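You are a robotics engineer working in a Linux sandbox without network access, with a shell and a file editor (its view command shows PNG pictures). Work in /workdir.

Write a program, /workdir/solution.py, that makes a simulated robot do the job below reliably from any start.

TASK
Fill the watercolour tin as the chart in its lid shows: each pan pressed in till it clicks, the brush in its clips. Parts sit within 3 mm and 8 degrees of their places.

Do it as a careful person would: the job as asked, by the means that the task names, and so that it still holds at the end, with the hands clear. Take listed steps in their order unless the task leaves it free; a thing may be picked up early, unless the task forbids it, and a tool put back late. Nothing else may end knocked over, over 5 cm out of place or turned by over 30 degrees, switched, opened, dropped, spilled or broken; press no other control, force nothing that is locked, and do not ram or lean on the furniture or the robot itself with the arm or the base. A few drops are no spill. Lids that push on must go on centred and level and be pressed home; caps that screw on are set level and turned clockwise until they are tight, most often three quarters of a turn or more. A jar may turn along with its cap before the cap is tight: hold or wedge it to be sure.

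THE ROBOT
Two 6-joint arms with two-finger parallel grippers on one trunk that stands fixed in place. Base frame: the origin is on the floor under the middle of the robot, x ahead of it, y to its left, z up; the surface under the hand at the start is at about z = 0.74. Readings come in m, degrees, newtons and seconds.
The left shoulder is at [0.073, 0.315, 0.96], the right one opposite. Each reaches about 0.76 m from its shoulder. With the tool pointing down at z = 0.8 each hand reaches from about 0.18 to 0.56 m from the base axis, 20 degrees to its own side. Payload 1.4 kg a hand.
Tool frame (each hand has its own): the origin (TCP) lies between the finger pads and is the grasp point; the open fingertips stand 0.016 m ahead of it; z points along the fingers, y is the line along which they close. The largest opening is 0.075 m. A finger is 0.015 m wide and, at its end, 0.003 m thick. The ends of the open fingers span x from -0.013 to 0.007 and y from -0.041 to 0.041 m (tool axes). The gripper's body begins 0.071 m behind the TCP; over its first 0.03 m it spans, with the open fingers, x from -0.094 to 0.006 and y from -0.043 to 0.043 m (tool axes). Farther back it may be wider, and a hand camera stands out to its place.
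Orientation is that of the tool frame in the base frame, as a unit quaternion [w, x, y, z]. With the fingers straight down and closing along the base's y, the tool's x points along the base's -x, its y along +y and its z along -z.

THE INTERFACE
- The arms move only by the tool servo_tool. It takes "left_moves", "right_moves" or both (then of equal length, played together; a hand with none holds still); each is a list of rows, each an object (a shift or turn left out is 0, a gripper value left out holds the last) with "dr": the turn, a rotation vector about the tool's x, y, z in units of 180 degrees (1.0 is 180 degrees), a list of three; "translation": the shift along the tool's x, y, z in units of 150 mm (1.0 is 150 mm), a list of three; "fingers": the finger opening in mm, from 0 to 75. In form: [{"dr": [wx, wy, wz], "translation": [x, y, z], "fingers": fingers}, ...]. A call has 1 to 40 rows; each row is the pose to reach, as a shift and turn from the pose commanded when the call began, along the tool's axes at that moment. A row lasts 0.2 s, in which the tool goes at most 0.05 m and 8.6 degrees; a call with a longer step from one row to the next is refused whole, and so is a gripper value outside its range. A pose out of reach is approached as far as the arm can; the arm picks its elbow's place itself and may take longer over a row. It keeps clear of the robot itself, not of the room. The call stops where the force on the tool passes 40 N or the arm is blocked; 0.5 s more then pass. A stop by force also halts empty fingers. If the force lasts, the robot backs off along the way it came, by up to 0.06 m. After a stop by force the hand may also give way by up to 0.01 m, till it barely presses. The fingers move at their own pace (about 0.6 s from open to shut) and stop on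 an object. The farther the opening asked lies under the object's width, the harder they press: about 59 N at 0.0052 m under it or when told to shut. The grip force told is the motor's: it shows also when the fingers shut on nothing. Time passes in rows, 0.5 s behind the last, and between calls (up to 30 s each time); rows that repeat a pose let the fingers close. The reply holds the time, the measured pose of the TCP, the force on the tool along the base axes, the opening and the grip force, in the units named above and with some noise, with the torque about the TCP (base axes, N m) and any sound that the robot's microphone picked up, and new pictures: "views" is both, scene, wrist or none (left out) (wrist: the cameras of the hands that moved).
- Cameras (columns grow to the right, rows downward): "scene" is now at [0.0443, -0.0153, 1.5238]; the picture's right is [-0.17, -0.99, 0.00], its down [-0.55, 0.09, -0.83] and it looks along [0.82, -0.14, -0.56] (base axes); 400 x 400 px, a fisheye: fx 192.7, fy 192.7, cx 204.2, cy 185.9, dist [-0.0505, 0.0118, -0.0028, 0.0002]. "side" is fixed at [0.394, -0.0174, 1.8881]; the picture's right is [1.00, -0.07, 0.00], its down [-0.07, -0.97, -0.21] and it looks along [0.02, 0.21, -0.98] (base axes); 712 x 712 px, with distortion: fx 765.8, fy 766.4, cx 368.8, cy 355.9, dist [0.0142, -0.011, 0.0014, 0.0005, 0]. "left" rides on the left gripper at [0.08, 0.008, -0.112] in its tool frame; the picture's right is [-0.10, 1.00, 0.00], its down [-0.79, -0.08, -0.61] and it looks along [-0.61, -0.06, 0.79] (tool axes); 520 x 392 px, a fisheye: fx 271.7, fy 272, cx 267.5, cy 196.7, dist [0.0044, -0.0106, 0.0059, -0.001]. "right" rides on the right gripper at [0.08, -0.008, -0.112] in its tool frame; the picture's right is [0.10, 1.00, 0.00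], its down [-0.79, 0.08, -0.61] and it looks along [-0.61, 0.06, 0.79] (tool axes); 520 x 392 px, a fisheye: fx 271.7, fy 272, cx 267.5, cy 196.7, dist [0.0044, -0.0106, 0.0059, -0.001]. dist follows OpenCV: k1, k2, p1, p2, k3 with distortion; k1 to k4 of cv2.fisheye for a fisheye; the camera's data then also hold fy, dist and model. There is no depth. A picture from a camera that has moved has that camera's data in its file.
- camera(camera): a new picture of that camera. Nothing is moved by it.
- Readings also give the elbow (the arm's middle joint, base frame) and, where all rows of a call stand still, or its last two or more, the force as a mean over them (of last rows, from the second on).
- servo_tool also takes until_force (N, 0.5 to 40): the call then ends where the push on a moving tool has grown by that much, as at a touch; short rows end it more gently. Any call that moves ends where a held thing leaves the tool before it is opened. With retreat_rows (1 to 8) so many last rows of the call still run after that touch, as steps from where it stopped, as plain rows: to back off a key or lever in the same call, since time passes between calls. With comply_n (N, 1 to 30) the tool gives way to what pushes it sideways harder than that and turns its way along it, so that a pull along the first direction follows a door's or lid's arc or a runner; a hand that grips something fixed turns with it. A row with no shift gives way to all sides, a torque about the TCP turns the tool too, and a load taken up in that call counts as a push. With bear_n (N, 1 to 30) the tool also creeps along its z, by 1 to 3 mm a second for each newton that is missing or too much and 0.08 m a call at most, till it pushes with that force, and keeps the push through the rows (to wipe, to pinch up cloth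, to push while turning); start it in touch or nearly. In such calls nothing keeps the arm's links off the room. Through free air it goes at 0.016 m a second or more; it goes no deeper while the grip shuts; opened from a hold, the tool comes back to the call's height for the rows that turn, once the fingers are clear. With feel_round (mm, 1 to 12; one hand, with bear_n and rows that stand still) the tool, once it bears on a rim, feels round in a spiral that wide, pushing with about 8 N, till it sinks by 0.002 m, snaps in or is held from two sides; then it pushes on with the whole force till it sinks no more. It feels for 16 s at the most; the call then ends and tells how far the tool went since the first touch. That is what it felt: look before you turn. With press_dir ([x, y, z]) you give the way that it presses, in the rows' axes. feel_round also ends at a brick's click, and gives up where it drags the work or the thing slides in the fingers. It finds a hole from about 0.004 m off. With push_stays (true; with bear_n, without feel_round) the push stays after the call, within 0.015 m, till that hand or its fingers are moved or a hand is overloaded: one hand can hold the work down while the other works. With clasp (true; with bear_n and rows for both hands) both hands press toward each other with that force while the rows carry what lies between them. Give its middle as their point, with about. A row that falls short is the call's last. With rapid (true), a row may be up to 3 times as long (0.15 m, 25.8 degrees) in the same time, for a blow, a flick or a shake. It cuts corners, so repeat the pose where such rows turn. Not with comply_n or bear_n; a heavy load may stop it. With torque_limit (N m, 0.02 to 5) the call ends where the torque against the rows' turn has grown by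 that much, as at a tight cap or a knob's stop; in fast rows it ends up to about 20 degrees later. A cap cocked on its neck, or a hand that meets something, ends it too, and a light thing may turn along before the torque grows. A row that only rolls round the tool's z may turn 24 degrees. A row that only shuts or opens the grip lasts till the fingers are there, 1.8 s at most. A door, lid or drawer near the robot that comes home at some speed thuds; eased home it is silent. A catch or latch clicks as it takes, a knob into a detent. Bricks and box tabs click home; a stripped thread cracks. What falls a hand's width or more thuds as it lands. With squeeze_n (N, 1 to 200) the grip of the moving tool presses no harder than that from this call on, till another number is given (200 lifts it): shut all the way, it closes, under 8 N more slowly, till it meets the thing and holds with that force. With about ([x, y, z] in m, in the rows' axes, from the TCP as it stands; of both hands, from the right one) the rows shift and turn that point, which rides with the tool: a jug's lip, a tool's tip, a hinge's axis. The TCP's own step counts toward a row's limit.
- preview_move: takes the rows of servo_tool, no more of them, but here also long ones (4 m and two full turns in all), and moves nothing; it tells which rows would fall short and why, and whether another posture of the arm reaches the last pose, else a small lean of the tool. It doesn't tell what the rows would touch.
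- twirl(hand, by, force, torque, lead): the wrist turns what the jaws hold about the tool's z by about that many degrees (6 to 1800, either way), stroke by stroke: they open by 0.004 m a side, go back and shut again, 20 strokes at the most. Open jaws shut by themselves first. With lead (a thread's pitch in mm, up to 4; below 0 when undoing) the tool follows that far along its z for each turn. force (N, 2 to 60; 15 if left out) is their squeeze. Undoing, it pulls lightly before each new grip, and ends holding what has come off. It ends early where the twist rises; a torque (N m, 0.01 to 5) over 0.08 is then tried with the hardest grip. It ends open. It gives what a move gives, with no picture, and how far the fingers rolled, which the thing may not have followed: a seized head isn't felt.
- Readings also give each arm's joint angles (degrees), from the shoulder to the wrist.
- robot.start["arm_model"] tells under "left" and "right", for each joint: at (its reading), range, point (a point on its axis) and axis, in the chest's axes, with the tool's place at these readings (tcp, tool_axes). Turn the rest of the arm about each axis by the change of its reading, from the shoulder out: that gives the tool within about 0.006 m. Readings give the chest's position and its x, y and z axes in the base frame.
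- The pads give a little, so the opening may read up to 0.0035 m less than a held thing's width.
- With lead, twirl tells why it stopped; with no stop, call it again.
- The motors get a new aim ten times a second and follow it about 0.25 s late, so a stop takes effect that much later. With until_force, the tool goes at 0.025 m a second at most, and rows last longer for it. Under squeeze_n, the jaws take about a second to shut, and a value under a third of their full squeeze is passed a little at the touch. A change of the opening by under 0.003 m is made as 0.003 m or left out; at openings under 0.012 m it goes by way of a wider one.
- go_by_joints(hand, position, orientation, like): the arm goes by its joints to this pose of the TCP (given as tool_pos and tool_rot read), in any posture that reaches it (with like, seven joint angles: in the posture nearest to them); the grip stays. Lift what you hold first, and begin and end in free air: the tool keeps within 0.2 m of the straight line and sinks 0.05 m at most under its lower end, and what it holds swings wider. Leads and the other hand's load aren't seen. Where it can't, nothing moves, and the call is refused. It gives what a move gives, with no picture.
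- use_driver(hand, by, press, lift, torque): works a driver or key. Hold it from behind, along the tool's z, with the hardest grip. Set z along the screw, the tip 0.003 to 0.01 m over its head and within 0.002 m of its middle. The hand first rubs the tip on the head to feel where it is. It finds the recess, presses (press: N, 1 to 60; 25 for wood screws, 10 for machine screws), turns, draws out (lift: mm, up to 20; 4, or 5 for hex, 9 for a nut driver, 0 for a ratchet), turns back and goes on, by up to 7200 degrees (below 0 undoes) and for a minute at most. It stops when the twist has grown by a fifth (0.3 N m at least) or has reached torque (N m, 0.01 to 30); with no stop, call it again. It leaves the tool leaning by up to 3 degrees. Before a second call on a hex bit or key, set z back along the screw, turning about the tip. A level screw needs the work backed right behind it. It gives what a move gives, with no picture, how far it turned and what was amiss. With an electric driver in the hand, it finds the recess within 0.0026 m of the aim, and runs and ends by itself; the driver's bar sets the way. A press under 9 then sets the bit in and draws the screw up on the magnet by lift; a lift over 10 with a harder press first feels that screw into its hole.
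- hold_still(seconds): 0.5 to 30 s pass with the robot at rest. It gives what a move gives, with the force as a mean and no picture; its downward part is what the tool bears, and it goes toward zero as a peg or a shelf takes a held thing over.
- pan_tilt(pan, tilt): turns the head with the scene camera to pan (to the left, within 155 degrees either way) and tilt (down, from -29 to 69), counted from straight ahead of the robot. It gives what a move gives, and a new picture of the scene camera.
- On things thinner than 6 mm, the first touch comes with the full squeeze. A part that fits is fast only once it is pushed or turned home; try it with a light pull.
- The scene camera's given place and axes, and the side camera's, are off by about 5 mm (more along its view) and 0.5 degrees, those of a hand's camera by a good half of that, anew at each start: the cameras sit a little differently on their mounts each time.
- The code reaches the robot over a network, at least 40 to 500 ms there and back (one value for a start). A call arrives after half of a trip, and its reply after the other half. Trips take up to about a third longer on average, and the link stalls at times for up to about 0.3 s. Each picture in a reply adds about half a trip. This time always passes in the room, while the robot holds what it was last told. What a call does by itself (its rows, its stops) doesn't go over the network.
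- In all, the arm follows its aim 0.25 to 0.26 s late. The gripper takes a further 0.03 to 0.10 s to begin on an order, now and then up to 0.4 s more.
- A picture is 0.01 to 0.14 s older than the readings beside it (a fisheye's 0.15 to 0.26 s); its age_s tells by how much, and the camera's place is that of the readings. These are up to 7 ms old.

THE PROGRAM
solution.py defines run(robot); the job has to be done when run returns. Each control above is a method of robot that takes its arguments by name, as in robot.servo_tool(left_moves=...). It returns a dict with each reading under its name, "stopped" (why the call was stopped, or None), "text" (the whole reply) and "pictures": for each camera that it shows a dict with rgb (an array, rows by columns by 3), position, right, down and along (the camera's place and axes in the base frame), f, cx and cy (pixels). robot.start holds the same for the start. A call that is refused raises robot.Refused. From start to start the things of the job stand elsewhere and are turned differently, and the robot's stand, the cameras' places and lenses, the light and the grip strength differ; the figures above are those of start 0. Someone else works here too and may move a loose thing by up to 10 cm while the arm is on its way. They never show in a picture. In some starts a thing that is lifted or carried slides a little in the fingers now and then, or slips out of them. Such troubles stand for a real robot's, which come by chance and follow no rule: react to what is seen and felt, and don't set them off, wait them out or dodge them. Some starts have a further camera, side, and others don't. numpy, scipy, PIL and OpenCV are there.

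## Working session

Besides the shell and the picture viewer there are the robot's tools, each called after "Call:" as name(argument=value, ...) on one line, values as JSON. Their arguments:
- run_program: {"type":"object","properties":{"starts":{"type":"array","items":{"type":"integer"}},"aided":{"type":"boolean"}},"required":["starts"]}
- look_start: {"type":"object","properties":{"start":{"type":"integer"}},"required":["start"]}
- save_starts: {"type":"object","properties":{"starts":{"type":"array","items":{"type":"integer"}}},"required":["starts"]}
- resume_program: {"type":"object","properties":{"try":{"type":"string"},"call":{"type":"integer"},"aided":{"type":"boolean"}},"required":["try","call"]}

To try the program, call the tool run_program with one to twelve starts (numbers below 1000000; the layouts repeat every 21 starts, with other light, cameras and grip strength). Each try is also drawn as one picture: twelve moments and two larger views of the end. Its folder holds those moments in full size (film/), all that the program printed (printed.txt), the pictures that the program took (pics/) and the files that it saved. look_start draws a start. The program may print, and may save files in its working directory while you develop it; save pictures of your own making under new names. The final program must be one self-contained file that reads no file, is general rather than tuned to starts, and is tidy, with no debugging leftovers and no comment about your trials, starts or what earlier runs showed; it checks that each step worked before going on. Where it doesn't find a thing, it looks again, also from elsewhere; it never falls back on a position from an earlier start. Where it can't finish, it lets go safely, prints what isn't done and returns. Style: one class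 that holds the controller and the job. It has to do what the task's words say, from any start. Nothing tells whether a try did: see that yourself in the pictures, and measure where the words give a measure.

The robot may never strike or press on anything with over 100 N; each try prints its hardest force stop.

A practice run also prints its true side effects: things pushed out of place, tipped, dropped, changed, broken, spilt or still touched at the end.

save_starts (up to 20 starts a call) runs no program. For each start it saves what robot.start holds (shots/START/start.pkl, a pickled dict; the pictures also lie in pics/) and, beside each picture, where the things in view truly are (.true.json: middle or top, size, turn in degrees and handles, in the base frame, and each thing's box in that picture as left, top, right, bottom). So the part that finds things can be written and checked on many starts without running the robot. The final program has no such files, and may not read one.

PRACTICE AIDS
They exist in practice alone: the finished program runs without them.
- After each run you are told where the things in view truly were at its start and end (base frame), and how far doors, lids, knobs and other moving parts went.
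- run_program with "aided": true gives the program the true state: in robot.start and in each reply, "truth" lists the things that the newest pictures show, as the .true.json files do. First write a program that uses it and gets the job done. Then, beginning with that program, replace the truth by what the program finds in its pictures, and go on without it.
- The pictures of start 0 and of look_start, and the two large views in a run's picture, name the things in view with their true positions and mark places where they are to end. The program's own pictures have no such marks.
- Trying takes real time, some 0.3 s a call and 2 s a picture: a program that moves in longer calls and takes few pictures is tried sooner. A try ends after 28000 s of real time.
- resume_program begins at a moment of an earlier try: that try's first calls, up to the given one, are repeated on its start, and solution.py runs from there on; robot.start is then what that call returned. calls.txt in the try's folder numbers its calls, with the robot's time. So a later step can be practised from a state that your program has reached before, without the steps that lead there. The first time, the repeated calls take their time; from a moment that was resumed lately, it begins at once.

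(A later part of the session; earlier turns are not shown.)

```bash
cd /workdir/dev; sed -n 330,680p p4.py
```

```text
        return self.view()

    def find_mount(self):
        """Measure where the working hand's camera sits, from its view of the fingers against the table."""
        side, best = 1 if self.hand == "left" else -1, 0.5
        for spot in ((0.36, 0.36 * side), (0.36, 0.22 * side), (0.42, 0.42 * side)):
            views = [self.look_at(spot, lean=10)]
            self.play([self.aim[self.hand]] * 4, 0.02)
            mount, share = fit_mount(views + [self.view()], CAMERA_MOUNT[self.hand])
            if share > best:
                self.mount[self.hand], best = mount, share
            if share > 0.75:
                return

    def loosen_tin(self, distance, pose=None):
        """Allow for the tin having moved about this far, or having gone to a new pose."""
        self.doubt[-4:, -4:] += np.diag([min(3 * distance, 0.03) * self.tries.any(), distance, distance, 10 * distance]) ** 2
        if pose is not None:
            self.state[-3:] = pose[0, 3], pose[1, 3], np.arctan2(pose[1, 0], pose[0, 0])

    def see_tin(self, view, search=False):
        """The tin's pose as the view has it, or None. What the view shows also calibrates the arm and reads the chart."""
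        fit = track_tin(view, self.tin, self.state[LID_STATE])
        if search or (fit.shown > 110 and not fit.good):
            fits = [fit] + [track_tin(view, guess, self.state[LID_STATE]) for guess in search_tin(view, self.edge)]
            fit = max(fits, key=lambda fit: fit.count * fit.sure)
        if not fit.good or (search and not fit.sure):
            return None
        hand, q, seen = self.hand, self.joints(self.hand), inverse(view.pose) @ fit.pose
        noise = 4 * np.linalg.inv(fit.stiffness) + ARM_NOISE

        def residuals(state):
            off = untwist(inverse(self.tool(hand, q, state) @ self.mount[hand] @ seen) @ tin_pose(state))
            return np.concatenate([off, state[..., LID_STATE, None] - fit.lid], -1)

        if not self.learn(residuals, noise, 27):
            if not fit.sure or not (search or fit.count > 90 or self.in_tin(place(self.tool(hand))[None])[0]):
                return None
            self.loosen_tin(0.03, fit.pose)
            if not self.learn(residuals, noise, 50):
                self.doubt[ARM_STATE[hand], ARM_STATE[hand]] += np.diag(0.2 * ARM_SPREAD) ** 2
                return None
        view.pose = self.tool(hand) @ self.mount[hand]
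        tin = self.tin @ twist(-ARM_NOISE[:6] @ np.linalg.solve(noise, residuals(self.state)))
        if unit(place(view.pose) - place(tin @ CARD)) @ (tin @ CARD)[:3, 2] > 0.3 and not self.tries.any():
            self.chart += paint_costs(view, tin @ SQUARES)
        return tin

    def find_tin(self):
        """Look for the tin around its last place, then wherever the head sees something like it."""
        for choice, roll in ((None, 0), (0, 60), (None, -60), (1, 0), (2, 0), (0, 0), (None, 90), (None, -90)):
            if choice is not None:
                self.use_head(choice)
            if self.see_tin(self.look_at(place(self.tin), roll * DEG), True) is not None:
                return
        raise RuntimeError("the tin is not to be found")

    def use_head(self, choice=0):
        """Get the hands out of the way and look for the tin and the table's far edge with the head."""
        hand = self.hand
        self.use(None)
        view = self.head_view()
        self.edge = far_edge(view)
        self.cabinet = cabinet_end(view, self.edge)
        self.loosen_tin(0.03, search_tin(view, self.edge)[choice])
        self.use(hand)

    def on_table(self, points):
        return (points[:, 0] > self.edge - 0.42) & (points[:, 0] < self.edge) & (np.abs(points[:, 1]) < 0.48)

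    def in_tin(self, points):
        return (np.abs(apply(inverse(self.tin), points)[:, :2]) < (0.104, 0.047)).all(1)

    def masked(self, view, inside):
        """A copy of the view for finding things inside the tin or beside it, with the rest of the tin masked."""
        view, (tray, lid) = copy(view), self.boxes
        view.free, view.ground, view.sought, view.wells = view.free.copy(), WOOD, range(WOOD), []
        cover_boxes(view, [lid] + (self.seated_boxes() if inside else [tray]))
        if inside:
            empty = [slot for slot in range(len(WELLS)) if slot not in self.seated]
            view.ground, view.sought = WHITE, [self.colours()[slot] for slot in empty if self.tries[slot]]
            view.wells = shift(0.001 * UP) @ self.tin @ WELLS[empty]
        return view

    def seated_boxes(self):
        return [(self.tin @ GOALS[slot], BRUSH if slot == BRUSH_SLOT else PAN) for slot in self.seated]

    def take_stock(self, view, around=None):
        """Note the pans and the brush that the view shows, or just those around a point, and forget what has gone."""
        def wanted(points):
            return self.on_table(points) & (True if around is None else norm(points - around) < 0.13)

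        self.see_tin(view)
        table, tray = self.masked(view, False), self.masked(view, True)
        fit = find_brush(tray, wanted) if BRUSH_SLOT not in self.seated else None
        if fit:
            self.note_brush(fit.pose, norm(place(fit.pose) - place(view.pose)))
        brush = [(self.brush.pose, BRUSH)] if self.brush else []
        cover_boxes(table, brush)
        cover_boxes(tray, brush + [(self.tin @ pose, half) for pose, half in TIN_PARTS[:4]])
        sightings = find_pans(table, lambda points: wanted(points) & ~self.in_tin(points))
        sightings += find_pans(tray, lambda points: wanted(points) & self.in_tin(points))
        unseen = [pan for pan in self.pans if pan is not self.load]
        for sighting in sightings:
            same = [pan for pan in unseen if beside(sighting, place(pan.pose)) < 0.011
                    and norm(place(pan.pose) - place(sighting.pose)) < 0.025]
            if not same:
                same = [new_pan(sighting.pose)]
                self.pans += same
            unseen = [pan for pan in unseen if pan is not same[0]]
            self.note(same[0], sighting)
        for pan in unseen:
            if wanted(place(pan.pose)[None])[0] and norm(place(pan.pose) - place(view.pose)) < 0.31:
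                twin = any(norm(place(pan.pose) - place(other.pose)) < 0.014 for other in self.pans if other is not pan)
                if twin or not self.measure(pan, view):
                    self.forget(pan)

    def note_brush(self, pose, distance):
        """Keep the closest sighting of the brush, and where the rests are if it lies on them."""
        if not self.brush or distance < self.brush.distance or norm(place(pose) - place(self.brush.pose)) > 0.02:
            self.brush = SimpleNamespace(half=BRUSH, turns=BRUSH_TURNS, pose=pose, distance=distance, tries=0)
            if not self.tries[BRUSH_SLOT] and pose[2, 3] > TABLE + 0.016:
                self.rests = [(pose @ shift((x, 0, -0.01)), np.array([0.004, 0.009, 0.01])) for x in (-0.033, 0.033)]

    def note(self, pan, sighting):
        """Add a sighting to what is known of a pan, which rests at one of a few levels."""
        if pan.flat and resting(sighting.pose)[2] > DEG:
            sighting = judge_pans(sighting.view, refit_pan(sighting.view, resting(sighting.pose)[0])[None])[0]
        pan.sightings = pan.sightings[-6:] + [sighting]
        pose, sightings = fuse(pan.sightings)
        pan.pose, pan.colour = nearest_turn(pose, PAN_TURNS, pan.pose), pan.past + sum(s.colour for s in sightings)
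        eye = place(sighting.view.pose)
        line = unit(place(sightings[-1].pose) - eye)
        point = eye + line * (line @ (place(pose) - eye))
        bottom, tilted = underside(frame(pose[:3, :3], point)), resting(pose)[2] > DEG
        if self.in_tin(point[None])[0]:
            on_others = any(norm(place(other) - point) < 0.022 for other, _ in self.seated_boxes())
            level = np.clip(bottom, 0.005 if tilted else 0.006, 0.017 if on_others else 0.006 if tilted else 0.008)
        else:
            level = min(0, BOARD, key=lambda level: abs(level - bottom) + pan.flat * level)
        pan.pose[:3, 3] = point + (0.7 if tilted else 0.9) * line * (level - bottom) / line[2]
        for slot in set(range(len(WELLS))) - self.seated:
            if self.in_well(pan, slot):
                well = nearest_turn(self.tin @ WELLS[slot], PAN_TURNS, pan.pose)
                limit = np.array([0, 0, 5 * DEG, 0.0015, 0.0015, 0])
                pan.pose = shift(0.002 * UP) @ well @ twist(np.clip(untwist(inverse(well) @ pan.pose), -limit, limit))

    def forget(self, thing):
        self.pans = [pan for pan in self.pans if pan is not thing]
        if thing is self.brush:
            self.brush = None

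    def measure(self, thing, view, confirmed=False):
        """Bring a thing's pose up to date from a close view, unless that is blocked. Tells whether it is still there."""
        at = place(thing.pose)
        inside = self.in_tin(at[None])[0]
        view = self.masked(view, inside)
        if in_sight(view, project(view, apply(thing.pose, CORNERS * thing.half * 0.7))).mean() < 0.5:
            return True
        if thing is self.brush:
            fit = refit_brush(view, thing.pose)
            if fit.sides > 25:
                thing.pose = fit.pose
            return fit.sides > 12
        starts = [thing.pose]
        if thing.sightings and not inside and not thing.flat:
            line = at - place(thing.sightings[-1].view.pose)
            starts = [shift(line * (level - underside(thing.pose)) / line[2]) @ thing.pose for level in (0, BOARD)]
        sightings = [judge_pans(view, refit_pan(view, start, lift=0.0003)[None])[0] for start in starts]
        if confirmed or certainty(thing.colour) > 2.5:
            sightings = [s for s in sightings if s.straight > 0.35 and s.misfit < 0.45]
        else:
            sightings = [s for s in sightings if is_pan(s)]
        sightings += find_pans(view, lambda points: norm(points - at) < 0.02)
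        sightings = [s for s in sightings if beside(s, at) < 0.012 and s.colour[thing.colour.argmin()] < 5]
        if not sightings:
            return False
        costs = [s.cost + 0.3 * (turn_between(s.pose, thing.pose) > 15 * DEG)
                 for s in judge_pans(view, np.array([s.pose for s in sightings]))]
        sighting = sightings[np.argmin(costs)]
        sighting.colour *= 0.4
        self.note(thing, sighting)
        return True

    def lose(self, thing, near, why):
        """Give up what is known of a thing, so that it is looked for anew."""
        self.forget(thing)
        self.plan_search(near)
        raise RuntimeError(why)

    def check_load(self):
        """Make sure that the fingers still hold their load; if it has turned in them, it needs another grasp."""
        load, gap = self.load, self.reply[self.hand + "_finger_gap"]
        if gap < 0.004:
            self.load = None
            self.misses.append(load.tool)
            self.lose(load, place(self.tool(self.hand)), "the fingers do not hold the thing")
        load.precise &= abs(gap + 0.0015 - width(load, inverse(load.held))) < 0.0035

    def track_load(self, view):
        """See how the load sits in the fingers, and mask it."""
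        load, tool = self.load, self.tool(self.hand)
        guess, across = tool @ load.grasped, np.abs(load.grasped[1, :3]) > 0.7
        spread = np.r_[np.where(across, 0.03 if load is self.brush else 0.01, 0.004), np.where(across, 0.0004, 0.0012)]
        if load is self.brush:
            fit = track_brush(view, guess, spread * (0.01, 0.7, 1, 3, 1, 0.7))
            if fit.sides > 9:
                load.held = inverse(tool) @ fit.pose
        elif unit(place(view.pose) - place(guess)) @ guess[:3, 2] > 0.25:
            fit = track_paint(view, guess, load.colour.argmin(), spread)
            if fit.count > 7:
                load.held = inverse(tool) @ fit.pose
        cover(view, apply(inverse(view.pose) @ tool @ load.held, CORNERS * (load.half + 0.002)), 1)

    # ------------------------------------------------------------ planning

    def obstacles(self, but):
        """Everything that the hand must not touch on its way to a thing, as boxes."""
        room = [(shift((0.5, 0, TABLE - 0.103)), np.array([1, 1, 0.1])),
                (shift((self.edge + 0.195, self.cabinet + 1, 0)), np.array([0.2, 1, CABINET_TOP]))]
        tin = [(self.tin @ pose, half) for pose, half in TIN_PARTS] + self.boxes[1:]
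        loose = [(thing.pose, thing.half) for thing in self.pans + [self.brush] if thing and thing is not but]
        return ROBOT_BODY + room + tin + self.seated_boxes() + self.rests + loose

    def rate(self, hand, thing, poses, grasps, extra=0.0, pressing=False):
        """The cost of each grasp (last axis) at each pose of a thing: the lower, the more room and the better the view."""
        tools = poses[..., None, :, :] @ grasps
        q = self.reach(hand, tools)
        slant = np.arccos(np.clip(tools[..., 2, :3] @ (0.55, 0, -0.835), -1, 1)) / DEG
        cost = extra + 3 * np.exp(-np.abs(leeway(q)) / (5 * DEG)) + 3 * np.exp((JOINT_LOW[2] - q[..., 2]) / (10 * DEG))
        lowest = tools[..., 2, 3] + (tools[..., 2, :3] @ HAND_BODY[:, :3].T - HAND_BODY[:, 3]).min(-1)
        fine = (leeway(q) > 3 * DEG) & (lowest > TABLE + 0.003) & (np.abs(tools[..., 2, 1]) < 0.45)
        cost = np.where(fine, cost + (np.maximum(slant - 35, 0) / 20) ** 2 + 8 * tools[..., 2, 1] ** 2, np.inf)
        cost[cost > np.sort(cost, None)[:300][-1]] = np.inf
        boxes, lid = self.obstacles(thing), self.boxes[1:]
        widths = np.array([width(thing, grasp) for grasp in grasps])
        for size in np.unique(widths):
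            these = np.isfinite(cost) & (widths == size)
            balls = hand_balls(size + 0.012)
            path = self.tool(hand, rise(q[these][:, None], np.array([0, 0.012, 0.03, 0.055, 0.085, 0.12])))
            room = clearance(path, balls, boxes).min(1)
            fingers, body = room[:, balls[:, 2] > -0.06].min(1), room[:, balls[:, 2] <= -0.06].min(1)
            body = np.minimum(body, clearance(path, balls, lid).min((1, 2)))
            cost[these] += np.where((fingers > -0.001) & (body > 0.001),
                                    3 * np.exp(-fingers / 0.002) + 8 * np.exp(-body / 0.005), np.inf)
            if pressing:
                shut = clearance(shift(-0.003 * UP) @ path[:, 0], hand_balls(size - 0.002), self.seated_boxes())
                cost[these] += np.exp(-shut.min(1) / 0.0015)
        these = np.isfinite(cost)
        above = self.tool(hand, rise(q[these][:, None], np.array([0.008, 0.03])))
        cost[these] += 2.5 * (clearance(above, SIGHT_LINE, lid).min(2) < 0).sum(1)
        if pressing:
            lead = -18 * jacobian(self.base[hand], q[these])[:, 2] / STIFFNESS
            free = clearance(forward(self.base[hand], q[these] + lead), hand_balls(0.03), ROBOT_BODY).min(1) > 0
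            cost[these] += np.where(free, norm(lead[:, 3:] / (6 * DEG)) ** 2 + (lead[:, 1] / (7 * DEG)) ** 4, np.inf)
        return cost

    def handy(self, thing):
        """Whether a thing lies so plainly that it can be gripped precisely enough to go straight to its slot."""
        return thing is self.brush or (thing.pose[2, 2] > np.cos(DEG) and not self.in_tin(place(thing.pose)[None])[0])

    def grasps(self, thing, plain, skewed=False):
        """The grasps for a thing, in its own frame, and what speaks against each."""
        if thing is self.brush:
            grasps, extra = BRUSH_GRASPS, np.zeros(len(BRUSH_GRASPS))
        elif plain or self.in_tin(place(thing.pose)[None])[0] and thing.pose[2, 2] > 0.9:
            grasps, extra = PAN_GRASPS, 3 * np.abs(PAN_GRASPS[:, 0, 1])
        else:
            axis = np.abs(thing.pose[2, :3]).argmax()
            up, across = np.eye(3)[axis] * np.sign(thing.pose[2, axis]), np.eye(3)[axis - 1]
            grasps = frame(np.stack([across, np.cross(up, across), up], 1)) @ DEEP_GRASPS
            extra = np.zeros(len(grasps))
        if skewed:
            turns, skews = frame(grasps[:, :3, :3]), spin(0, SKEWS[:, :1] * DEG) @ spin(2, SKEWS[:, 1:2] * DEG)
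            return (turns @ skews @ inverse(turns) @ grasps).reshape(-1, 4, 4), (extra + SKEWS[:, 2:]).ravel()
        return grasps, extra

    def stops(self, thing, goal):
        """Poses on the free table where a thing can be set down, and the cost of taking it from each to its goal."""
        spots = grid(self.edge - np.array([0.33, 0.295]), np.arange(-0.3, 0.31, 0.05), [TABLE + thing.half[2]])
        room = clearance(shift(spots + 0.02 * UP), np.zeros((1, 4)), self.obstacles(thing)[4:])[:, 0]
        stops = (shift(spots[room > thing.half.max() + 0.02])[:, None] @ spin(2, np.arange(0, 360, 30) * DEG)).reshape(-1, 4, 4)
        grasps, extra = self.grasps(thing, True)
        onward = np.full(len(stops), 30.0)
        for hand in self.base:
            put = self.rate(hand, thing, goal @ thing.turns, grasps, extra, True).min(0)
            best = np.argsort(put)[:2]
            onward = np.minimum(onward, self.rate(hand, thing, stops[:, None] @ thing.turns, grasps[best], put[best]).min((1, 2)))
        return stops, onward

    def offers(self, thing):
        """For each hand the grasps of a thing where it lies, with their costs; skewed ones only if there is need."""
        offers = []
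        for skewed in (False, True):
            grasps, extra = self.grasps(thing, self.handy(thing), skewed)
            poses = thing.pose @ thing.turns
            for miss in self.misses:
                off = untwist(inverse(miss) @ poses[:, None] @ grasps)
                extra = extra + 4 * np.exp(-(norm(off[..., :3]) / (20 * DEG)) ** 2 - (norm(off[..., 3:]) / 0.03) ** 2)
            for hand in self.base:
                take = self.rate(hand, thing, poses, grasps, extra + 0.3 * (hand != self.hand))
                offers.append((hand, thing.turns[take.argmin(0)] @ grasps, take.min(0), self.handy(thing) and not skewed))
            if min(take.min() for _, _, take, _ in offers) < 8:
                break
        return offers

    def plan(self, thing):
        """The best hand, grasp and pose to set the thing at: in its slot, or on the table to be taken anew from there.

        If the thing is in the hand already, only the pose is left to choose.
        """
        goal, plans = shift(0.003 * UP) @ self.tin @ GOALS[self.slot], []
        offers = [(self.hand, inverse(thing.held)[None], np.zeros(1), thing.precise)] if self.load else self.offers(thing)

        def consider(hand, grasps, poses, cost, **details):
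            *where, which = np.unravel_index(cost.argmin(), cost.shape)
            plans.append(SimpleNamespace(cost=cost.min(), hand=hand, grasp=grasps[which], pose=poses[tuple(where)], **details))

        for hand, grasps, take, precise in offers:
            poses = goal @ thing.turns
            cost = self.rate(hand, thing, poses, squared(grasps), take + 60 * (not precise), True)
            consider(hand, grasps, poses, cost, final=True, precise=precise)
        if min(plan.cost for plan in plans) > 8:
            stops, onward = self.stops(thing, goal)
            postures = POSTURES[:1 if thing is self.brush else None]
            leans = spin(0, postures[:, 0] * DEG) @ spin(1, postures[:, 1] * DEG)
            leans[:, 2, 3] = np.abs(leans[:, 2, :3]) @ thing.half - thing.half[2] + 0.0015
            poses = stops[:, None, None] @ leans[:, None] @ thing.turns
            for hand, grasps, take, precise in offers if len(stops) else []:
                best = np.argsort(take)[:60]
                extra = 4 + onward[:, None, None, None] + postures[:, 2, None, None] + take[best]
                cost = self.rate(hand, thing, poses, squared(grasps[best]), extra)
                consider(hand, grasps[best], poses, cost, final=False, precise=precise)
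        plan = min(plans, key=lambda plan: plan.cost)
        if not np.isfinite(plan.cost):
            raise RuntimeError("there is no way to take the thing to its place")
        return plan

    def colours(self):
        """The paint that the chart shows for each well."""
        return linear_sum_assignment(self.chart)[1]

    def assign(self):
        """The loose thing for each slot that is still empty, as far as it is known."""
        colours = list(self.colours())
        left = [paint for paint in range(WHITE) if paint not in [colours[slot] for slot in self.seated - {BRUSH_SLOT}]]
        costs = np.array([pan.colour - pan.colour.min() for pan in self.pans]).reshape(-1, WHITE)
        merits = np.array([3 + 0.2 * min(certainty(pan.colour), 25) - 0.2 * pan.tries for pan in self.pans])
        gains = merits[:, None] - costs[:, left] + 0.1 * np.isin(left, colours)
        pairs = [(i, left[k]) for i, k in zip(*linear_sum_assignment(np.maximum(gains, 0), True)) if gains[i, k] > 0]
        known = [paint for i, paint in pairs if certainty(costs[i]) > 2.5]
```

```bash
cd /workdir/dev; sed -n 680,1000p p4.py
```

```text
        known = [paint for i, paint in pairs if certainty(costs[i]) > 2.5]
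        no_doubt = not self.lookouts or all(paint in known or paint in colours for paint in left)
        things = {colours.index(paint): self.pans[i] for i, paint in pairs if paint in colours and (paint in known or no_doubt)}
        if self.brush and BRUSH_SLOT not in self.seated:
            things[BRUSH_SLOT] = self.brush
        return things

    # ------------------------------------------------------------ the steps of the job

    def prepare(self):
        """Calibrate the cameras and the arms on the tin, read its chart and look over the table."""
        for hand in self.base:
            side = 1 if hand == "left" else -1
            reference = backward(self.base[hand], shift((0.44, 0.3 * side, 0.79)) @ DOWN)
            self.learn(lambda state: place(self.tool(hand, reference, state)) - (0.44, 0.3 * side, 0.792), 0.0025 ** 2 * np.eye(3))
            self.use(hand)
            self.find_mount()
        self.use_head()
        for hand in reversed(self.base):
            self.use(hand)
            self.find_tin()
            for roll, lean, along in ((75, 0, 0.04), (0, 28, 0), (-75, 0, -0.04)):
                self.see_tin(self.look_at(place(self.tin @ shift((along, 0, 0))), roll * DEG, lean))
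            for x, y in ((0.1, 0.13), (0.24, 0.13), (0.24, 0.29), (0.1, 0.29)):
                self.take_stock(self.look_at((self.edge - x, y if hand == "left" else -y)))
        for roll, along in grid((-100, -50, 0, 50, 100), (-0.05, 0.05)):
            if np.sort(self.chart, 1)[:, 1].min() > 7:
                break
            self.use("left" if self.tin[1, 3] > 0 else "right")
            self.see_tin(self.look_at(place(self.tin @ shift((along, 0.03, 0))), roll * DEG))
        self.plan_search(place(self.tin))

    def plan_search(self, near):
        """List the places to look at for a missing thing, the nearest first."""
        places = grid(self.edge - np.array([0.08, 0.21, 0.34]), np.arange(-0.4, 0.41, 0.16), (0, 80, -80))
        self.lookouts = sorted(places, key=lambda at: norm(at[:2] - near[:2]) + 0.15 * (at[2] != 0))

    def inspect(self, thing):
        """Look at a thing again, from where it would be taken. Gives the thing for the slot, or None if that is full."""
        hand, grasps, take, _ = min(self.offers(thing), key=lambda offer: offer[2].min())
        roll = self.reach(hand, thing.pose @ grasps[take.argmin()])[5]
        if not np.isfinite(take.min()):
            hand, roll = "left" if thing.pose[1, 3] > 0 else "right", (self.tries[self.slot] % 3 - 1) * 70 * DEG
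        self.use(hand)
        view = self.look_at(place(thing.pose), roll)
        if thing is self.brush and self.tries[BRUSH_SLOT] > 1 and self.in_clips(view):
            return self.seat(thing)
        self.take_stock(view, place(thing.pose))
        found = self.assign().get(self.slot)
        if not found or norm(place(found.pose) - place(thing.pose)) > 0.05:
            raise RuntimeError("the thing is not where it was, or has another colour")
        return found

    def handle(self, thing):
        """Do with the thing for the present slot what its state calls for."""
        thing.tries += 1
        if thing is not self.brush and self.in_well(thing, self.slot):
            if self.pokes[self.slot] < 1 + (self.slot in self.clicked):
                return self.poke(thing)
            if self.slot in self.clicked:
                return self.seat(thing)
        thing = self.inspect(thing)
        if thing:
            self.fetch(thing)

    def approach(self, thing, plan):
        """Bring the open fingers down around a thing, measuring it on the way. Tells whether the plan has held good."""
        self.use(plan.hand)
        planned, held = thing.pose, inverse(plan.grasp)
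        self.travel(rise(self.reach(self.hand, planned @ plan.grasp), 0.035), width(thing, plan.grasp) + 0.012)
        above = np.abs(planned[2, :3]) @ thing.half + planned[2, 3] - apply(planned @ plan.grasp, [0.016 * UP])[0, 2]
        for hover, slack, confirmed in ((min(above, 0.018) + 0.006, 0.002, False), (0.004, 0.001, True)):
            if not self.measure(thing, self.view(), confirmed):
                self.lose(thing, place(planned), "the thing is not where it was")
            change = untwist(inverse(planned) @ thing.pose)
            if norm(change[:3]) > 12 * DEG or norm(change[3:]) > 0.012 or leeway(self.reach(self.hand, thing.pose @ plan.grasp)) < 0:
                return False
            self.line_up(thing.pose, held, hover, slack)
        for attempt in range(2):
            if attempt:
                self.line_up(thing.pose, held, 0.004, 0.001)
            self.sink(thing.pose, held)
            height = (self.tool(self.hand) @ held)[2, 3] - thing.pose[2, 3]
            thing.precise = plan.precise and self.handy(thing) and -0.002 < height < 0.003
            if -0.002 < height < 0.003:
                break
        if height > 0.005:
            self.misses.append(thing.pose @ plan.grasp)
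        return height <= 0.005

    def fetch(self, thing):
        """Take a thing into the fingers."""
        for _ in range(3):
            plan = self.plan(thing)
            if self.approach(thing, plan):
                break
        else:
            raise RuntimeError("the thing lies otherwise than it seemed")
        thing.tool = self.tool(self.hand)
        self.pressed = thing if thing is not self.brush and self.in_well(thing, self.slot) else None
        self.grip(0)
        thing.held = thing.grasped = inverse(squared((inverse(thing.pose) @ thing.tool)[None])[0])
        self.load, self.pressed, thing.attempts, thing.flat, self.pokes[self.slot] = thing, None, 0, False, 0
        if self.slot in self.seated:
            return self.let_go()
        self.check_load()
        if not (self.in_tin(place(thing.pose)[None])[0] and self.lifts_tin()):
            return self.clicked.discard(self.slot)
        if thing is not self.brush and norm(place(thing.pose) - place(self.tin @ WELLS[self.slot])) < WELL_PITCH / 2:
            self.seat(thing)
        self.let_go()

    def lifts_tin(self):
        """Pull lightly at the load. If it is fast and does not come away from the tin, ease off again."""
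        q, tool = self.joints(self.hand), self.tool(self.hand)
        self.follow(list(rise(q, np.linspace(0.003, 0.018, 5))))
        view, spot = self.view(), apply(inverse(self.tin), [place(tool)])
        guesses = self.tin, self.tool(self.hand) @ inverse(tool) @ self.tin
        fit = max((track_tin(view, guess, self.state[LID_STATE]) for guess in guesses), key=lambda fit: fit.score)
        if self.tool(self.hand)[2, 3] - apply(fit.pose if fit.good else self.tin, spot)[0, 2] > 0.005:
            return False
        self.sink(tool, np.eye(4))
        self.loosen_tin(0.003)
        return True

    def deliver(self):
        """Carry the load to its slot and press it home, or set it down on the table for another grasp."""
        thing = self.load
        thing.attempts += 1
        thing.precise &= thing.attempts < 3
        plan = self.plan(thing)
        view = self.look_at(place(plan.pose), self.reach(self.hand, plan.pose @ plan.grasp)[5])
        self.loosen_tin(0.001)
        if not plan.final:
            self.take_stock(view, place(plan.pose))
        elif self.see_tin(view) is None:
            self.find_tin()
        plan = self.plan(thing)
        self.travel(rise(self.reach(self.hand, plan.pose @ plan.grasp), 0.03))
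        if plan.final:
            self.insert(thing, plan.pose)
        else:
            self.line_up(plan.pose, thing.held, 0.008, 0.003)
            self.sink(shift(-0.001 * UP) @ plan.pose, thing.held)
            thing.flat = True
        self.let_go()

    def insert(self, thing, pose):
        """Lower the load into its slot and press on it.

        If it catches on an edge, try a little nearer to the camera and a little farther, as distance is seen least well.
        """
        self.lower(thing, pose, ((0.016, 0.0015), (0.0085, 0.0008), (0.0085, 0.0007)))
        step = 0.004 if self.tries[self.slot] > 3 else 0.002
        for offset in (-step, step, None):
            self.check_load()
            self.press((6, 11) if thing is self.brush else (8, 14, 19))
            fingers_first = apply(inverse(thing.held), FINGERTIP)[:, 2].min() < -0.001
            if thing is self.brush or self.slot in self.clicked or fingers_first or offset is None:
                return
            self.follow(list(rise(self.joints(self.hand), np.array([0.004, 0.008, 0.012]))))
            self.lower(thing, pose, ((0.0085, 0.0008), (0.0085, 0.0007)), offset)

    def lower(self, thing, pose, hovers, offset=0.0):
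        """Line the hand up over the slot, looking again at each height, and lower it."""
        self.pressed = None if thing is self.brush else thing
        for hover, slack in hovers:
            tin = self.see_tin(self.view())
            goal = nearest_turn((self.tin if tin is None else tin) @ GOALS[self.slot], thing.turns, pose)
            if norm(place(goal) - place(pose)) > 0.012:
                raise RuntimeError("the tin has moved")
            goal = shift(offset * unit(self.tool(self.hand)[:3, 0] * (1, 1, 0))) @ goal
            self.line_up(goal, thing.held, hover, slack)
        self.sink(goal, thing.held)

    def in_well(self, pan, slot):
        """Whether a pan lies in or on a well."""
        off = untwist(inverse(nearest_turn(self.tin @ WELLS[slot], PAN_TURNS, pan.pose)) @ pan.pose)
        return norm(off[3:5]) < 0.0065 and abs(off[5]) < 0.008 and norm(off[:2]) < 35 * DEG and abs(off[2]) < 12 * DEG

    def in_clips(self, view):
        """Whether the view shows the brush in its clips, centred and the right way round."""
        tin = self.see_tin(view)
        if tin is None:
            return False
        fit = track_brush(view, tin @ CLIPS, (1e-5, 1e-5, 0.03, 0.01, 0.003, 0.0002))
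        return fit.sides > 35 and fit.ends == 2 and np.abs(place(inverse(tin @ CLIPS) @ fit.pose)).max() < 0.0022

    def poke(self, pan):
        """Press a pan that lies in its well home with the fingertips."""
        self.pokes[self.slot] += 1
        poses = self.tin @ WELLS[self.slot] @ PAN_TURNS
        costs = np.array([self.rate(hand, pan, poses, PAN_POKES, 2.0 * (hand != self.hand), True) for hand in self.base])
        which, turn, tool = np.unravel_index(costs.argmin(), costs.shape)
        if not np.isfinite(costs.min()):
            raise RuntimeError("there is no way to press the pan home")
        self.use(list(self.base)[which])
        pan.held = inverse(PAN_POKES[tool])
        self.travel(rise(self.reach(self.hand, poses[turn] @ PAN_POKES[tool]), 0.03), 0.012)
        self.lower(pan, poses[turn], ((0.012, 0.002), (0.008, 0.0012)))
        self.press((8, 14, 19, 24))
        self.review(pan)

    def seat(self, thing):
        """Count the thing in the present slot as done. Work on a pan may have upset the brush, if that is in."""
        if BRUSH_SLOT in self.seated:
            self.seated.remove(BRUSH_SLOT)
            self.note_brush(self.tin @ CLIPS, np.inf)
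        self.seated.add(self.slot)
        self.clicked.add(self.slot)
        self.forget(thing)

    def unseat(self, slot):
        """Count a pan that had clicked home as loose again."""
        self.seated.remove(slot)
        self.pokes[slot] = 0
        pan = new_pan(self.tin @ WELLS[slot])
        pan.colour = pan.past = 8.0 * (np.arange(WHITE) != self.colours()[slot])
        self.pans.append(pan)

    def let_go(self):
        """Open the fingers and see how the load lies then."""
        thing, self.load = self.load, None
        thing.pose = resting(self.tool(self.hand) @ thing.held)[0]
        self.grip(self.reply[self.hand + "_finger_gap"] + 0.009)
        self.review(thing)

    def review(self, thing):
        """Measure a thing anew after touching it, unless it has clicked home."""
        self.pressed = None
        if self.slot in self.seated:
            return
        self.plan_search(place(thing.pose))
        if thing is self.brush:
            thing.distance = np.inf
        else:
            thing.sightings, thing.past = [], np.minimum(thing.colour - thing.colour.min(), 8)
        view = self.look_at(place(thing.pose), self.joints(self.hand)[5])
        if thing is self.brush and self.in_clips(view):
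            self.seat(thing)
        else:
            self.take_stock(view, place(thing.pose))

    def recover(self):
        """After a failed step: lift the hand, settle its aim and see whether it still has its load."""
        self.pressed = None
        if self.load and self.slot in self.seated:
            self.let_go()
        self.follow(self.climb(self.joints(self.hand)))
        self.anchor(self.hand)
        if self.load:
            self.check_load()

    def advance(self):
        """Do the next piece of work. Tells whether there was any."""
        empty = [slot for slot in range(len(GOALS)) if slot not in self.seated and self.tries[slot] < 16]
        things = self.assign()
        ready = [slot for slot in empty if slot in things and (slot != BRUSH_SLOT or len(empty) == 1 or not self.lookouts)]

        def urgency(slot):
            at = place(things[slot].pose)
            far_side = at[1] * (1 if self.hand == "right" else -1) > 0
            return self.tries[slot] // 4, slot == BRUSH_SLOT, not self.in_tin(at[None])[0], slot != self.slot, far_side

        if self.load:
            self.deliver()
        elif ready:
            self.slot = min(ready, key=urgency)
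            self.tries[self.slot] += 1
            self.plan_search(place(things[self.slot].pose))
            self.handle(things[self.slot])
        elif empty and self.lookouts:
            x, y, roll = self.lookouts.pop(0)
            if abs(y) > 0.1:
                self.use("left" if y > 0 else "right")
            self.take_stock(self.look_at((x, y), roll * DEG))
        else:
            return False
        return True

    def attempt(self, step, *arguments):
        """Take a step, first recovering if the last one failed. Gives its result, or True if it fails."""
        try:
            if self.failed and self.hand:
                self.recover()
            self.failed = False
            return step(*arguments)
        except (RuntimeError, ValueError, self.robot.Refused) as trouble:
            print("A step failed:", trouble)
            self.failed = True
            return True

    def set_aside(self):
        """Put the load down on the table."""
        if self.load:
            self.load.attempts = 3
            self.deliver()

    def run(self):
        for _ in range(3):
            if not self.attempt(self.prepare):
                break
        for _ in range(0 if self.failed else 150):
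            if not self.attempt(self.advance):
                break
        for step in (self.set_aside, lambda: self.use(None)):
            if self.attempt(step):
                self.attempt(step)
        names = [NAMES[paint] + " pan" for paint in self.colours()] + ["brush"]
        missing = [name for slot, name in enumerate(names) if slot not in self.seated]
        print("Not in place: " + ", ".join(missing) if missing else "The tin is filled.")


def run(robot):
    Job(robot).run()
```

```bash
cd /workdir/dev; cat ed.py; cat lg.sh; cat dbg.py; cat wrapper.py; cat build.sh
```

```text
class F:
    def __init__(s,name): s.name='/workdir/dev/'+name; s.s=open(s.name).read()
    def sub(s,a,b):
        assert s.s.count(a)==1,(s.s.count(a),a); s.s=s.s.replace(a,b); return s
    def between(s,a,b,new):
        assert s.s.count(a)==1,(s.s.count(a),a)
        i=s.s.index(a); k=s.s.index(b,i+1); s.s=s.s[:i]+new+s.s[k:]; return s
    def save(s): open(s.name,'w').write(s.s)
#!/bin/bash
# lg.sh RUN [from [to]] [extra-show-regex]
r=$1; a=${2:-0}; b=${3:-99999}; hide=${4:-"settle|  load|  line|  meas|   F |RECOVER|  plan|  sink|  held"}
awk -v a=$a -v b=$b '($1+0>=a && $1+0<=b)' /workdir/runs/$r/dbg.txt | grep -v -E "$hide" | cut -c1-170
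import time,sys,functools
from p4 import *
import rec
np.set_printoptions(suppress=True,linewidth=220,precision=1)
PN='gamboge cadmium crimson mauve cobalt viridian umber lampblack'.split(); PN=[n+' pan' for n in PN]+['travel brush']
LOG=None; LIMIT=3000; SNAP='st'
import snap
class Dbg(Job):
    def __init__(s,r):
        super().__init__(r); s.T={}; s.tag=''; s.stocking=False; s.t0=time.process_time()
        r.hook=lambda:dict(qc={h:v.copy() for h,v in s.aim.items()},tag=s.tag,state=s.state.copy(),mount=dict(s.mount),hand=s.hand,slot=s.slot,held=s.load.held.copy() if s.load else None,seated=set(s.seated))
    def say(s,*a): print('%3d'%s.robot.n,*a,flush=True,file=LOG)
    def truth(s,n):
        s.T.update({t['name']:t for t in s.reply.get('truth',[])}); return s.T.get(n)
    def err(s,pose):
        t=s.truth(PN[s.slot])
        return '' if not t else 'err %s tilt %.0f/%d'%((place(pose)-t['centre'])*1e3,np.degrees(np.arccos(np.clip(pose[2,2],-1,1))),t['tilt'])
    def rel(s):
        t,w=s.truth(PN[s.slot]),s.truth('watercolour tin')
        if not t or not w: return ''
        T=shift([*w['centre'][:2],TABLE])@spin(2,w['yaw']*DEG)@GOALS[s.slot]
        return 'true %s yaw %d tilt %d'%(apply(inverse(T),[t['centre']])[0]*1e3,(t['yaw']-w['yaw']+90)%180-90,t['tilt'])
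    def play(s,*a,**k):
        try: super().play(*a,**k)
        finally:
            s.truth('')
            if s.reply.get('heard'): s.say('   heard',s.reply['heard'])
            f=s.reply[s.hand+'_contact_force']
            if s.tag=='press' or norm(f)>12: s.say('   F',f,s.tag,s.reply[s.hand+'_tool_pos'][2],s.rel() if s.slot is not None else '')
    def prepare(s):
        s.tag='prep'; super().prepare(); s.say('edge %.3f'%s.edge,'tin',s.state[-3:]*(1e3,1e3,1/DEG),'chart',s.colours(),np.sort(s.chart,1)[:,1].min(),'cpu %.0f'%(time.process_time()-s.t0))
        for h in s.base: s.say(h,s.state[ARM_STATE[h]]/ARM_UNITS)
        s.say(' '.join('%s%d:%.0f(%.0f,%.0f)'%(NAMES[p.colour.argmin()][:3],len(p.sightings),np.sort(p.colour)[1]-p.colour.min(),*place(p.pose)[:2]*1e3) for p in s.pans),'brush',s.brush and place(s.brush.pose)*1e3)
    def plan(s,thing):
        p=super().plan(thing); q=s.reach(p.hand,p.pose@p.grasp); g=(p.pose@p.grasp)
        s.say('  plan',p.hand,'final' if p.final else 'stop','%.1f'%p.cost,'pitch %.0f'%np.degrees(-np.arcsin(g[2,0])),'w %.0f'%(width(thing,p.grasp)*1e3),'up %.2f'%p.pose[2,2],np.round(q/DEG)); return p
    def handle(s,thing):
        s.tag='handle'; s.say('HANDLE',PN[s.slot],'t=%.0f'%s.reply['time'],s.err(thing.pose)); super().handle(thing)
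    def fetch(s,thing):
        s.tag='fetch'; super().fetch(thing); s.load and s.say('  held',place(s.load.held)*1e3,'gap',s.reply[s.hand+'_finger_gap'],s.load.precise)
    def deliver(s):
        s.tag='deliver'; super().deliver(); s.say('  DONE' if s.slot in s.seated else '  left',PN[s.slot],s.rel())
    def measure(s,thing,view,*a):
        s.truth(''); ok=super().measure(thing,view,*a)
        if s.stocking:
            if not ok: s.say('  gone',NAMES[thing.colour.argmin()],place(thing.pose)*1e3)
        else: s.say('  meas',ok,s.err(thing.pose),'misfit %.3f'%thing.sightings[-1].misfit if thing is not s.brush and thing.sightings else '')
        return ok
    def poke(s,thing):
        s.tag='poke'; s.say('  POKE',s.rel()); super().poke(thing); s.say('  DONE' if s.slot in s.seated else '  left',PN[s.slot],s.rel())
    def review(s,thing):
        super().review(thing); t=s.assign().get(s.slot)
        if s.slot not in s.seated: s.say('  review',t and s.err(t.pose),t and s.slot<8 and s.in_well(t,s.slot))
    def unseat(s,slot): s.say('  UNSEAT',PN[slot]); super().unseat(slot)
    def in_clips(s,view):
        import p4; tb=p4.track_brush
        def spy(v,g,sp): f=tb(v,g,sp); s.say('  clips',f.sides,f.ends,place(inverse(g)@f.pose)*1e3,s.rel()); return f
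        p4.track_brush=spy
        try: return super().in_clips(view)
        finally: p4.track_brush=tb
    def advance(s):
        if SNAP: snap.dump(s,SNAP+'/%d.pkl'%s.robot.n)
        if s.reply['time']>LIMIT: s.say('TIME LIMIT'); return False
        return super().advance()
    def track_load(s,view):
        super().track_load(view); t=s.truth(PN[s.slot]); T=s.tool(s.hand); l=s.load
        s.say('  load',place(l.held)*1e3,'turn',untwist(l.held@inverse(l.grasped))[:3]/DEG,*(['true',apply(inverse(T),[t['centre']])[0]*1e3,'tilt %.0f/%d'%(np.degrees(np.arccos(np.clip((T@l.held)[2,2],-1,1))),t['tilt'])] if t else []))
    def settle(s,goal):
        s.ns+=1; q=s.joints(s.hand); super().settle(goal); s.say('    settle',np.array2string((goal-q)/DEG,precision=2),np.array2string((s.joints(s.hand)-goal)/DEG,precision=2))
    def line_up(s,target,held,hover,slack):
        s.ns=0; super().line_up(target,held,hover,slack); P=s.tool(s.hand)@held; s.goal=target
        G=s.tool(s.hand,s.sunk(s.joints(s.hand),held,target[2,3]+hover-.004))@held
        s.say('  line %.0f n%d'%(hover*1e3,s.ns),(place(G)-place(target))[:2]*1e3,'z %.1f'%((P[2,3]-target[2,3])*1e3),untwist(inverse(target)@P)[:3]/DEG)
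    def sink(s,target,held):
        n=s.robot.n; super().sink(target,held); P=s.tool(s.hand)@held
        s.say('  sink n%d'%(s.robot.n-n),(place(P)-place(target))*1e3,s.rel() if s.load else '')
    def press(s,*a):
        tag,s.tag=s.tag,'press'
        try: return super().press(*a)
        finally: s.tag=tag
    def see_tin(s,view,search=False):
        a=s.tin; r=super().see_tin(view,search)
        if r is None and (search or s.tag=='deliver'): s.say('  no tin',search)
        elif norm(place(a)-place(s.tin))>.004: s.say('  tin moved',(place(s.tin)-place(a))*1e3)
        return r
    def take_stock(s,view,around=None):
        old=list(s.pans); s.stocking=True; super().take_stock(view,around); s.stocking=False; new=[p for p in s.pans if not any(p is o for o in old)]
        if s.tag!='prep' and (around is None or new): s.say('  stock',place(view.pose)*1e3,['%s(%.0f,%.0f)'%(NAMES[p.colour.argmin()][:3],*place(p.pose)[:2]*1e3) for p in new])
    def recover(s): s.tag='recover'; s.say('RECOVER'); super().recover()
def run(robot,cls=None):
    global LOG
    import p4,traceback
    LOG=open('dbg.txt','w')
    j=(cls or Dbg)(rec.Rec(robot)); p4.print=j.say
    try: j.run()
    except Exception: LOG.write(traceback.format_exc()); print(traceback.format_exc()[-300:])
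    j.say('t=%.0f cpu %.0f'%(j.reply['time'],time.process_time()-j.t0)); print('seated',sorted(j.seated),'tries',j.tries)
def restore(s,run,n):
    x=rec.load('/workdir/runs/'+run)[n+1][3]
    s.aim,s.state,s.mount,s.hand,s.seated=x['qc'],x['state'],x['mount'],x['hand'],x['seated']
    s.doubt=s.doubt*0.01; s.doubt[-3:,-3:]=np.diag([.001,.001,.01])**2; s.edge=0.62; s.tries[0]=1
import sys,os; sys.path.insert(0,'/workdir/dev'); os.environ['OPENBLAS_NUM_THREADS']='1'
import dbg
def run(robot): dbg.run(robot)
#!/bin/bash
# build.sh OUT : concatenate the parts
cd /workdir/dev
python - "$1" <<'P'
import sys,re
parts=[open(f'p{i}.py').read() for i in (1,2,3,4)]
out=parts[0].rstrip('\n')+'\n'
for p in parts[1:]:
    out+='\n\n'+re.sub(r'^from p\d import \*\n+','',p).rstrip('\n')+'\n'
open(sys.argv[1],'w').write(open('head.txt').read()+out)
P
```

```bash
cd /workdir/dev; ./lg.sh 044_start301 380 9999 2>/dev/null | grep -n -i -E "clips|fail|plan|left the|HANDLE|seat" | cut -c1-220 | head -90
```

```text
1:395   clips 50 2 [ 8.1 -0.9 -0. ] true [7.4 0.  0. ] yaw 1 tilt 18
4:395 HANDLE travel brush t=1079 err [-0.5 -0.7  5.1] tilt 0/18
5:399   clips 44 2 [ 7.8 -1.  -0. ] true [7.4 0.  0. ] yaw 1 tilt 18
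7:423 A step failed: stopped in row 8 (left hand): the held thing left the tool; the commanded pose is now the measured one
8:425 A step failed: the fingers do not hold the thing
10:429 HANDLE travel brush t=1166 err [ 5.3 -0.7 -2.9] tilt 0/75
11:431   clips 30 1 [ -1.2 -10.    0. ] true [-60.7 167.6  -4. ] yaw 35 tilt 75
12:439 A step failed: the fingers do not hold the thing
14:443 HANDLE travel brush t=1201 err [ 4.9 -1.4 -2.9] tilt 0/51
15:445   clips 25 0 [  0.8 -10.    0. ] true [-55.1 160.3  -4. ] yaw 36 tilt 51
16:466   clips 27 1 [ -9.5 -10.6   0. ] true [-109.2  228.    -8. ] yaw 49 tilt 34
19:466 HANDLE travel brush t=1259 err [ 5.  -0.6  0.3] tilt 0/34
20:468   clips 28 1 [ -8.6 -10.7   0. ] true [-109.2  228.    -8. ] yaw 49 tilt 34
21:501   clips 31 2 [ 2.4  0.6 -0. ] true [ 1.6 -1.   0. ] yaw -1 tilt 0
24:501 HANDLE travel brush t=1345 err [ 3.5 -0.9  1.7] tilt 0/0
25:503   clips 29 2 [ 2.4 -0.5 -0. ] true [ 1.6 -1.   0. ] yaw -1 tilt 0
26:515 A step failed: the fingers do not hold the thing
33:529 HANDLE travel brush t=1416 err [-26.6  -6.8  -0.1] tilt 0/18
34:531   clips 48 2 [ 2.3 -1.4 -0. ] true [ 1.8 -0.   0. ] yaw 0 tilt 18
36:553 A step failed: stopped in row 1 (left hand): the held thing left the tool; the commanded pose is now the measured one
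37:555 A step failed: the fingers do not hold the thing
39:559 HANDLE travel brush t=1490 err [4.6 1.3 1. ] tilt 0/34
40:592   clips 35 2 [ 2.3 -0.5 -0. ] true [ 1.8 -0.   0. ] yaw 0 tilt 31
43:592 HANDLE travel brush t=1572 err [ 2.  -1.   1.1] tilt 0/31
44:594   clips 47 2 [ 2.3 -1.2  0. ] true [ 1.8 -0.   0. ] yaw 0 tilt 31
46:619 A step failed: stopped in row 14 (left hand): the held thing left the tool; the commanded pose is now the measured one
47:621 A step failed: the fingers do not hold the thing
49:625 HANDLE travel brush t=1654 err [3.6 0.3 0.7] tilt 0/34
50:656   clips 35 2 [ 2.1  0.4 -0. ] true [ 1.6 -1.   0. ] yaw -1 tilt 3
53:656 HANDLE travel brush t=1728 err [ 2.8 -0.9  1.8] tilt 0/3
54:658   clips 34 2 [ 2.2  0.4 -0. ] true [ 1.6 -1.   0. ] yaw -1 tilt 3
60:684 HANDLE travel brush t=1799 err [ 4.7 -0.2  0.8] tilt 0/34
61:718   clips 39 2 [ 3.7 -1.2 -0. ] true [ 3.8 -0.4  1. ] yaw -1 tilt 23
64:718 HANDLE travel brush t=1884 err [ 2.6 -1.8  0.6] tilt 0/23
65:720   clips 37 2 [ 3.8  0.  -0. ] true [ 3.8 -0.4  1. ] yaw -1 tilt 23
71:742 HANDLE travel brush t=1948 err [4.2 0.4 0.5] tilt 0/34
72:774   clips 32 2 [ 1.   0.1 -0. ] true [ 0.6 -0.8  0. ] yaw 0 tilt 14
75:774 HANDLE travel brush t=2026 err [ 3.7 -2.6  1.9] tilt 0/14
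76:776   clips 29 2 [ 1.4 -0.4 -0. ] true [ 0.6 -0.8  0. ] yaw 0 tilt 14
82:805 HANDLE travel brush t=2102 err [5.  0.  0.5] tilt 0/34
83:840   clips 34 2 [ 3.  -1.7  0. ] true [ 1.6 -1.   1. ] yaw -1 tilt 32
```

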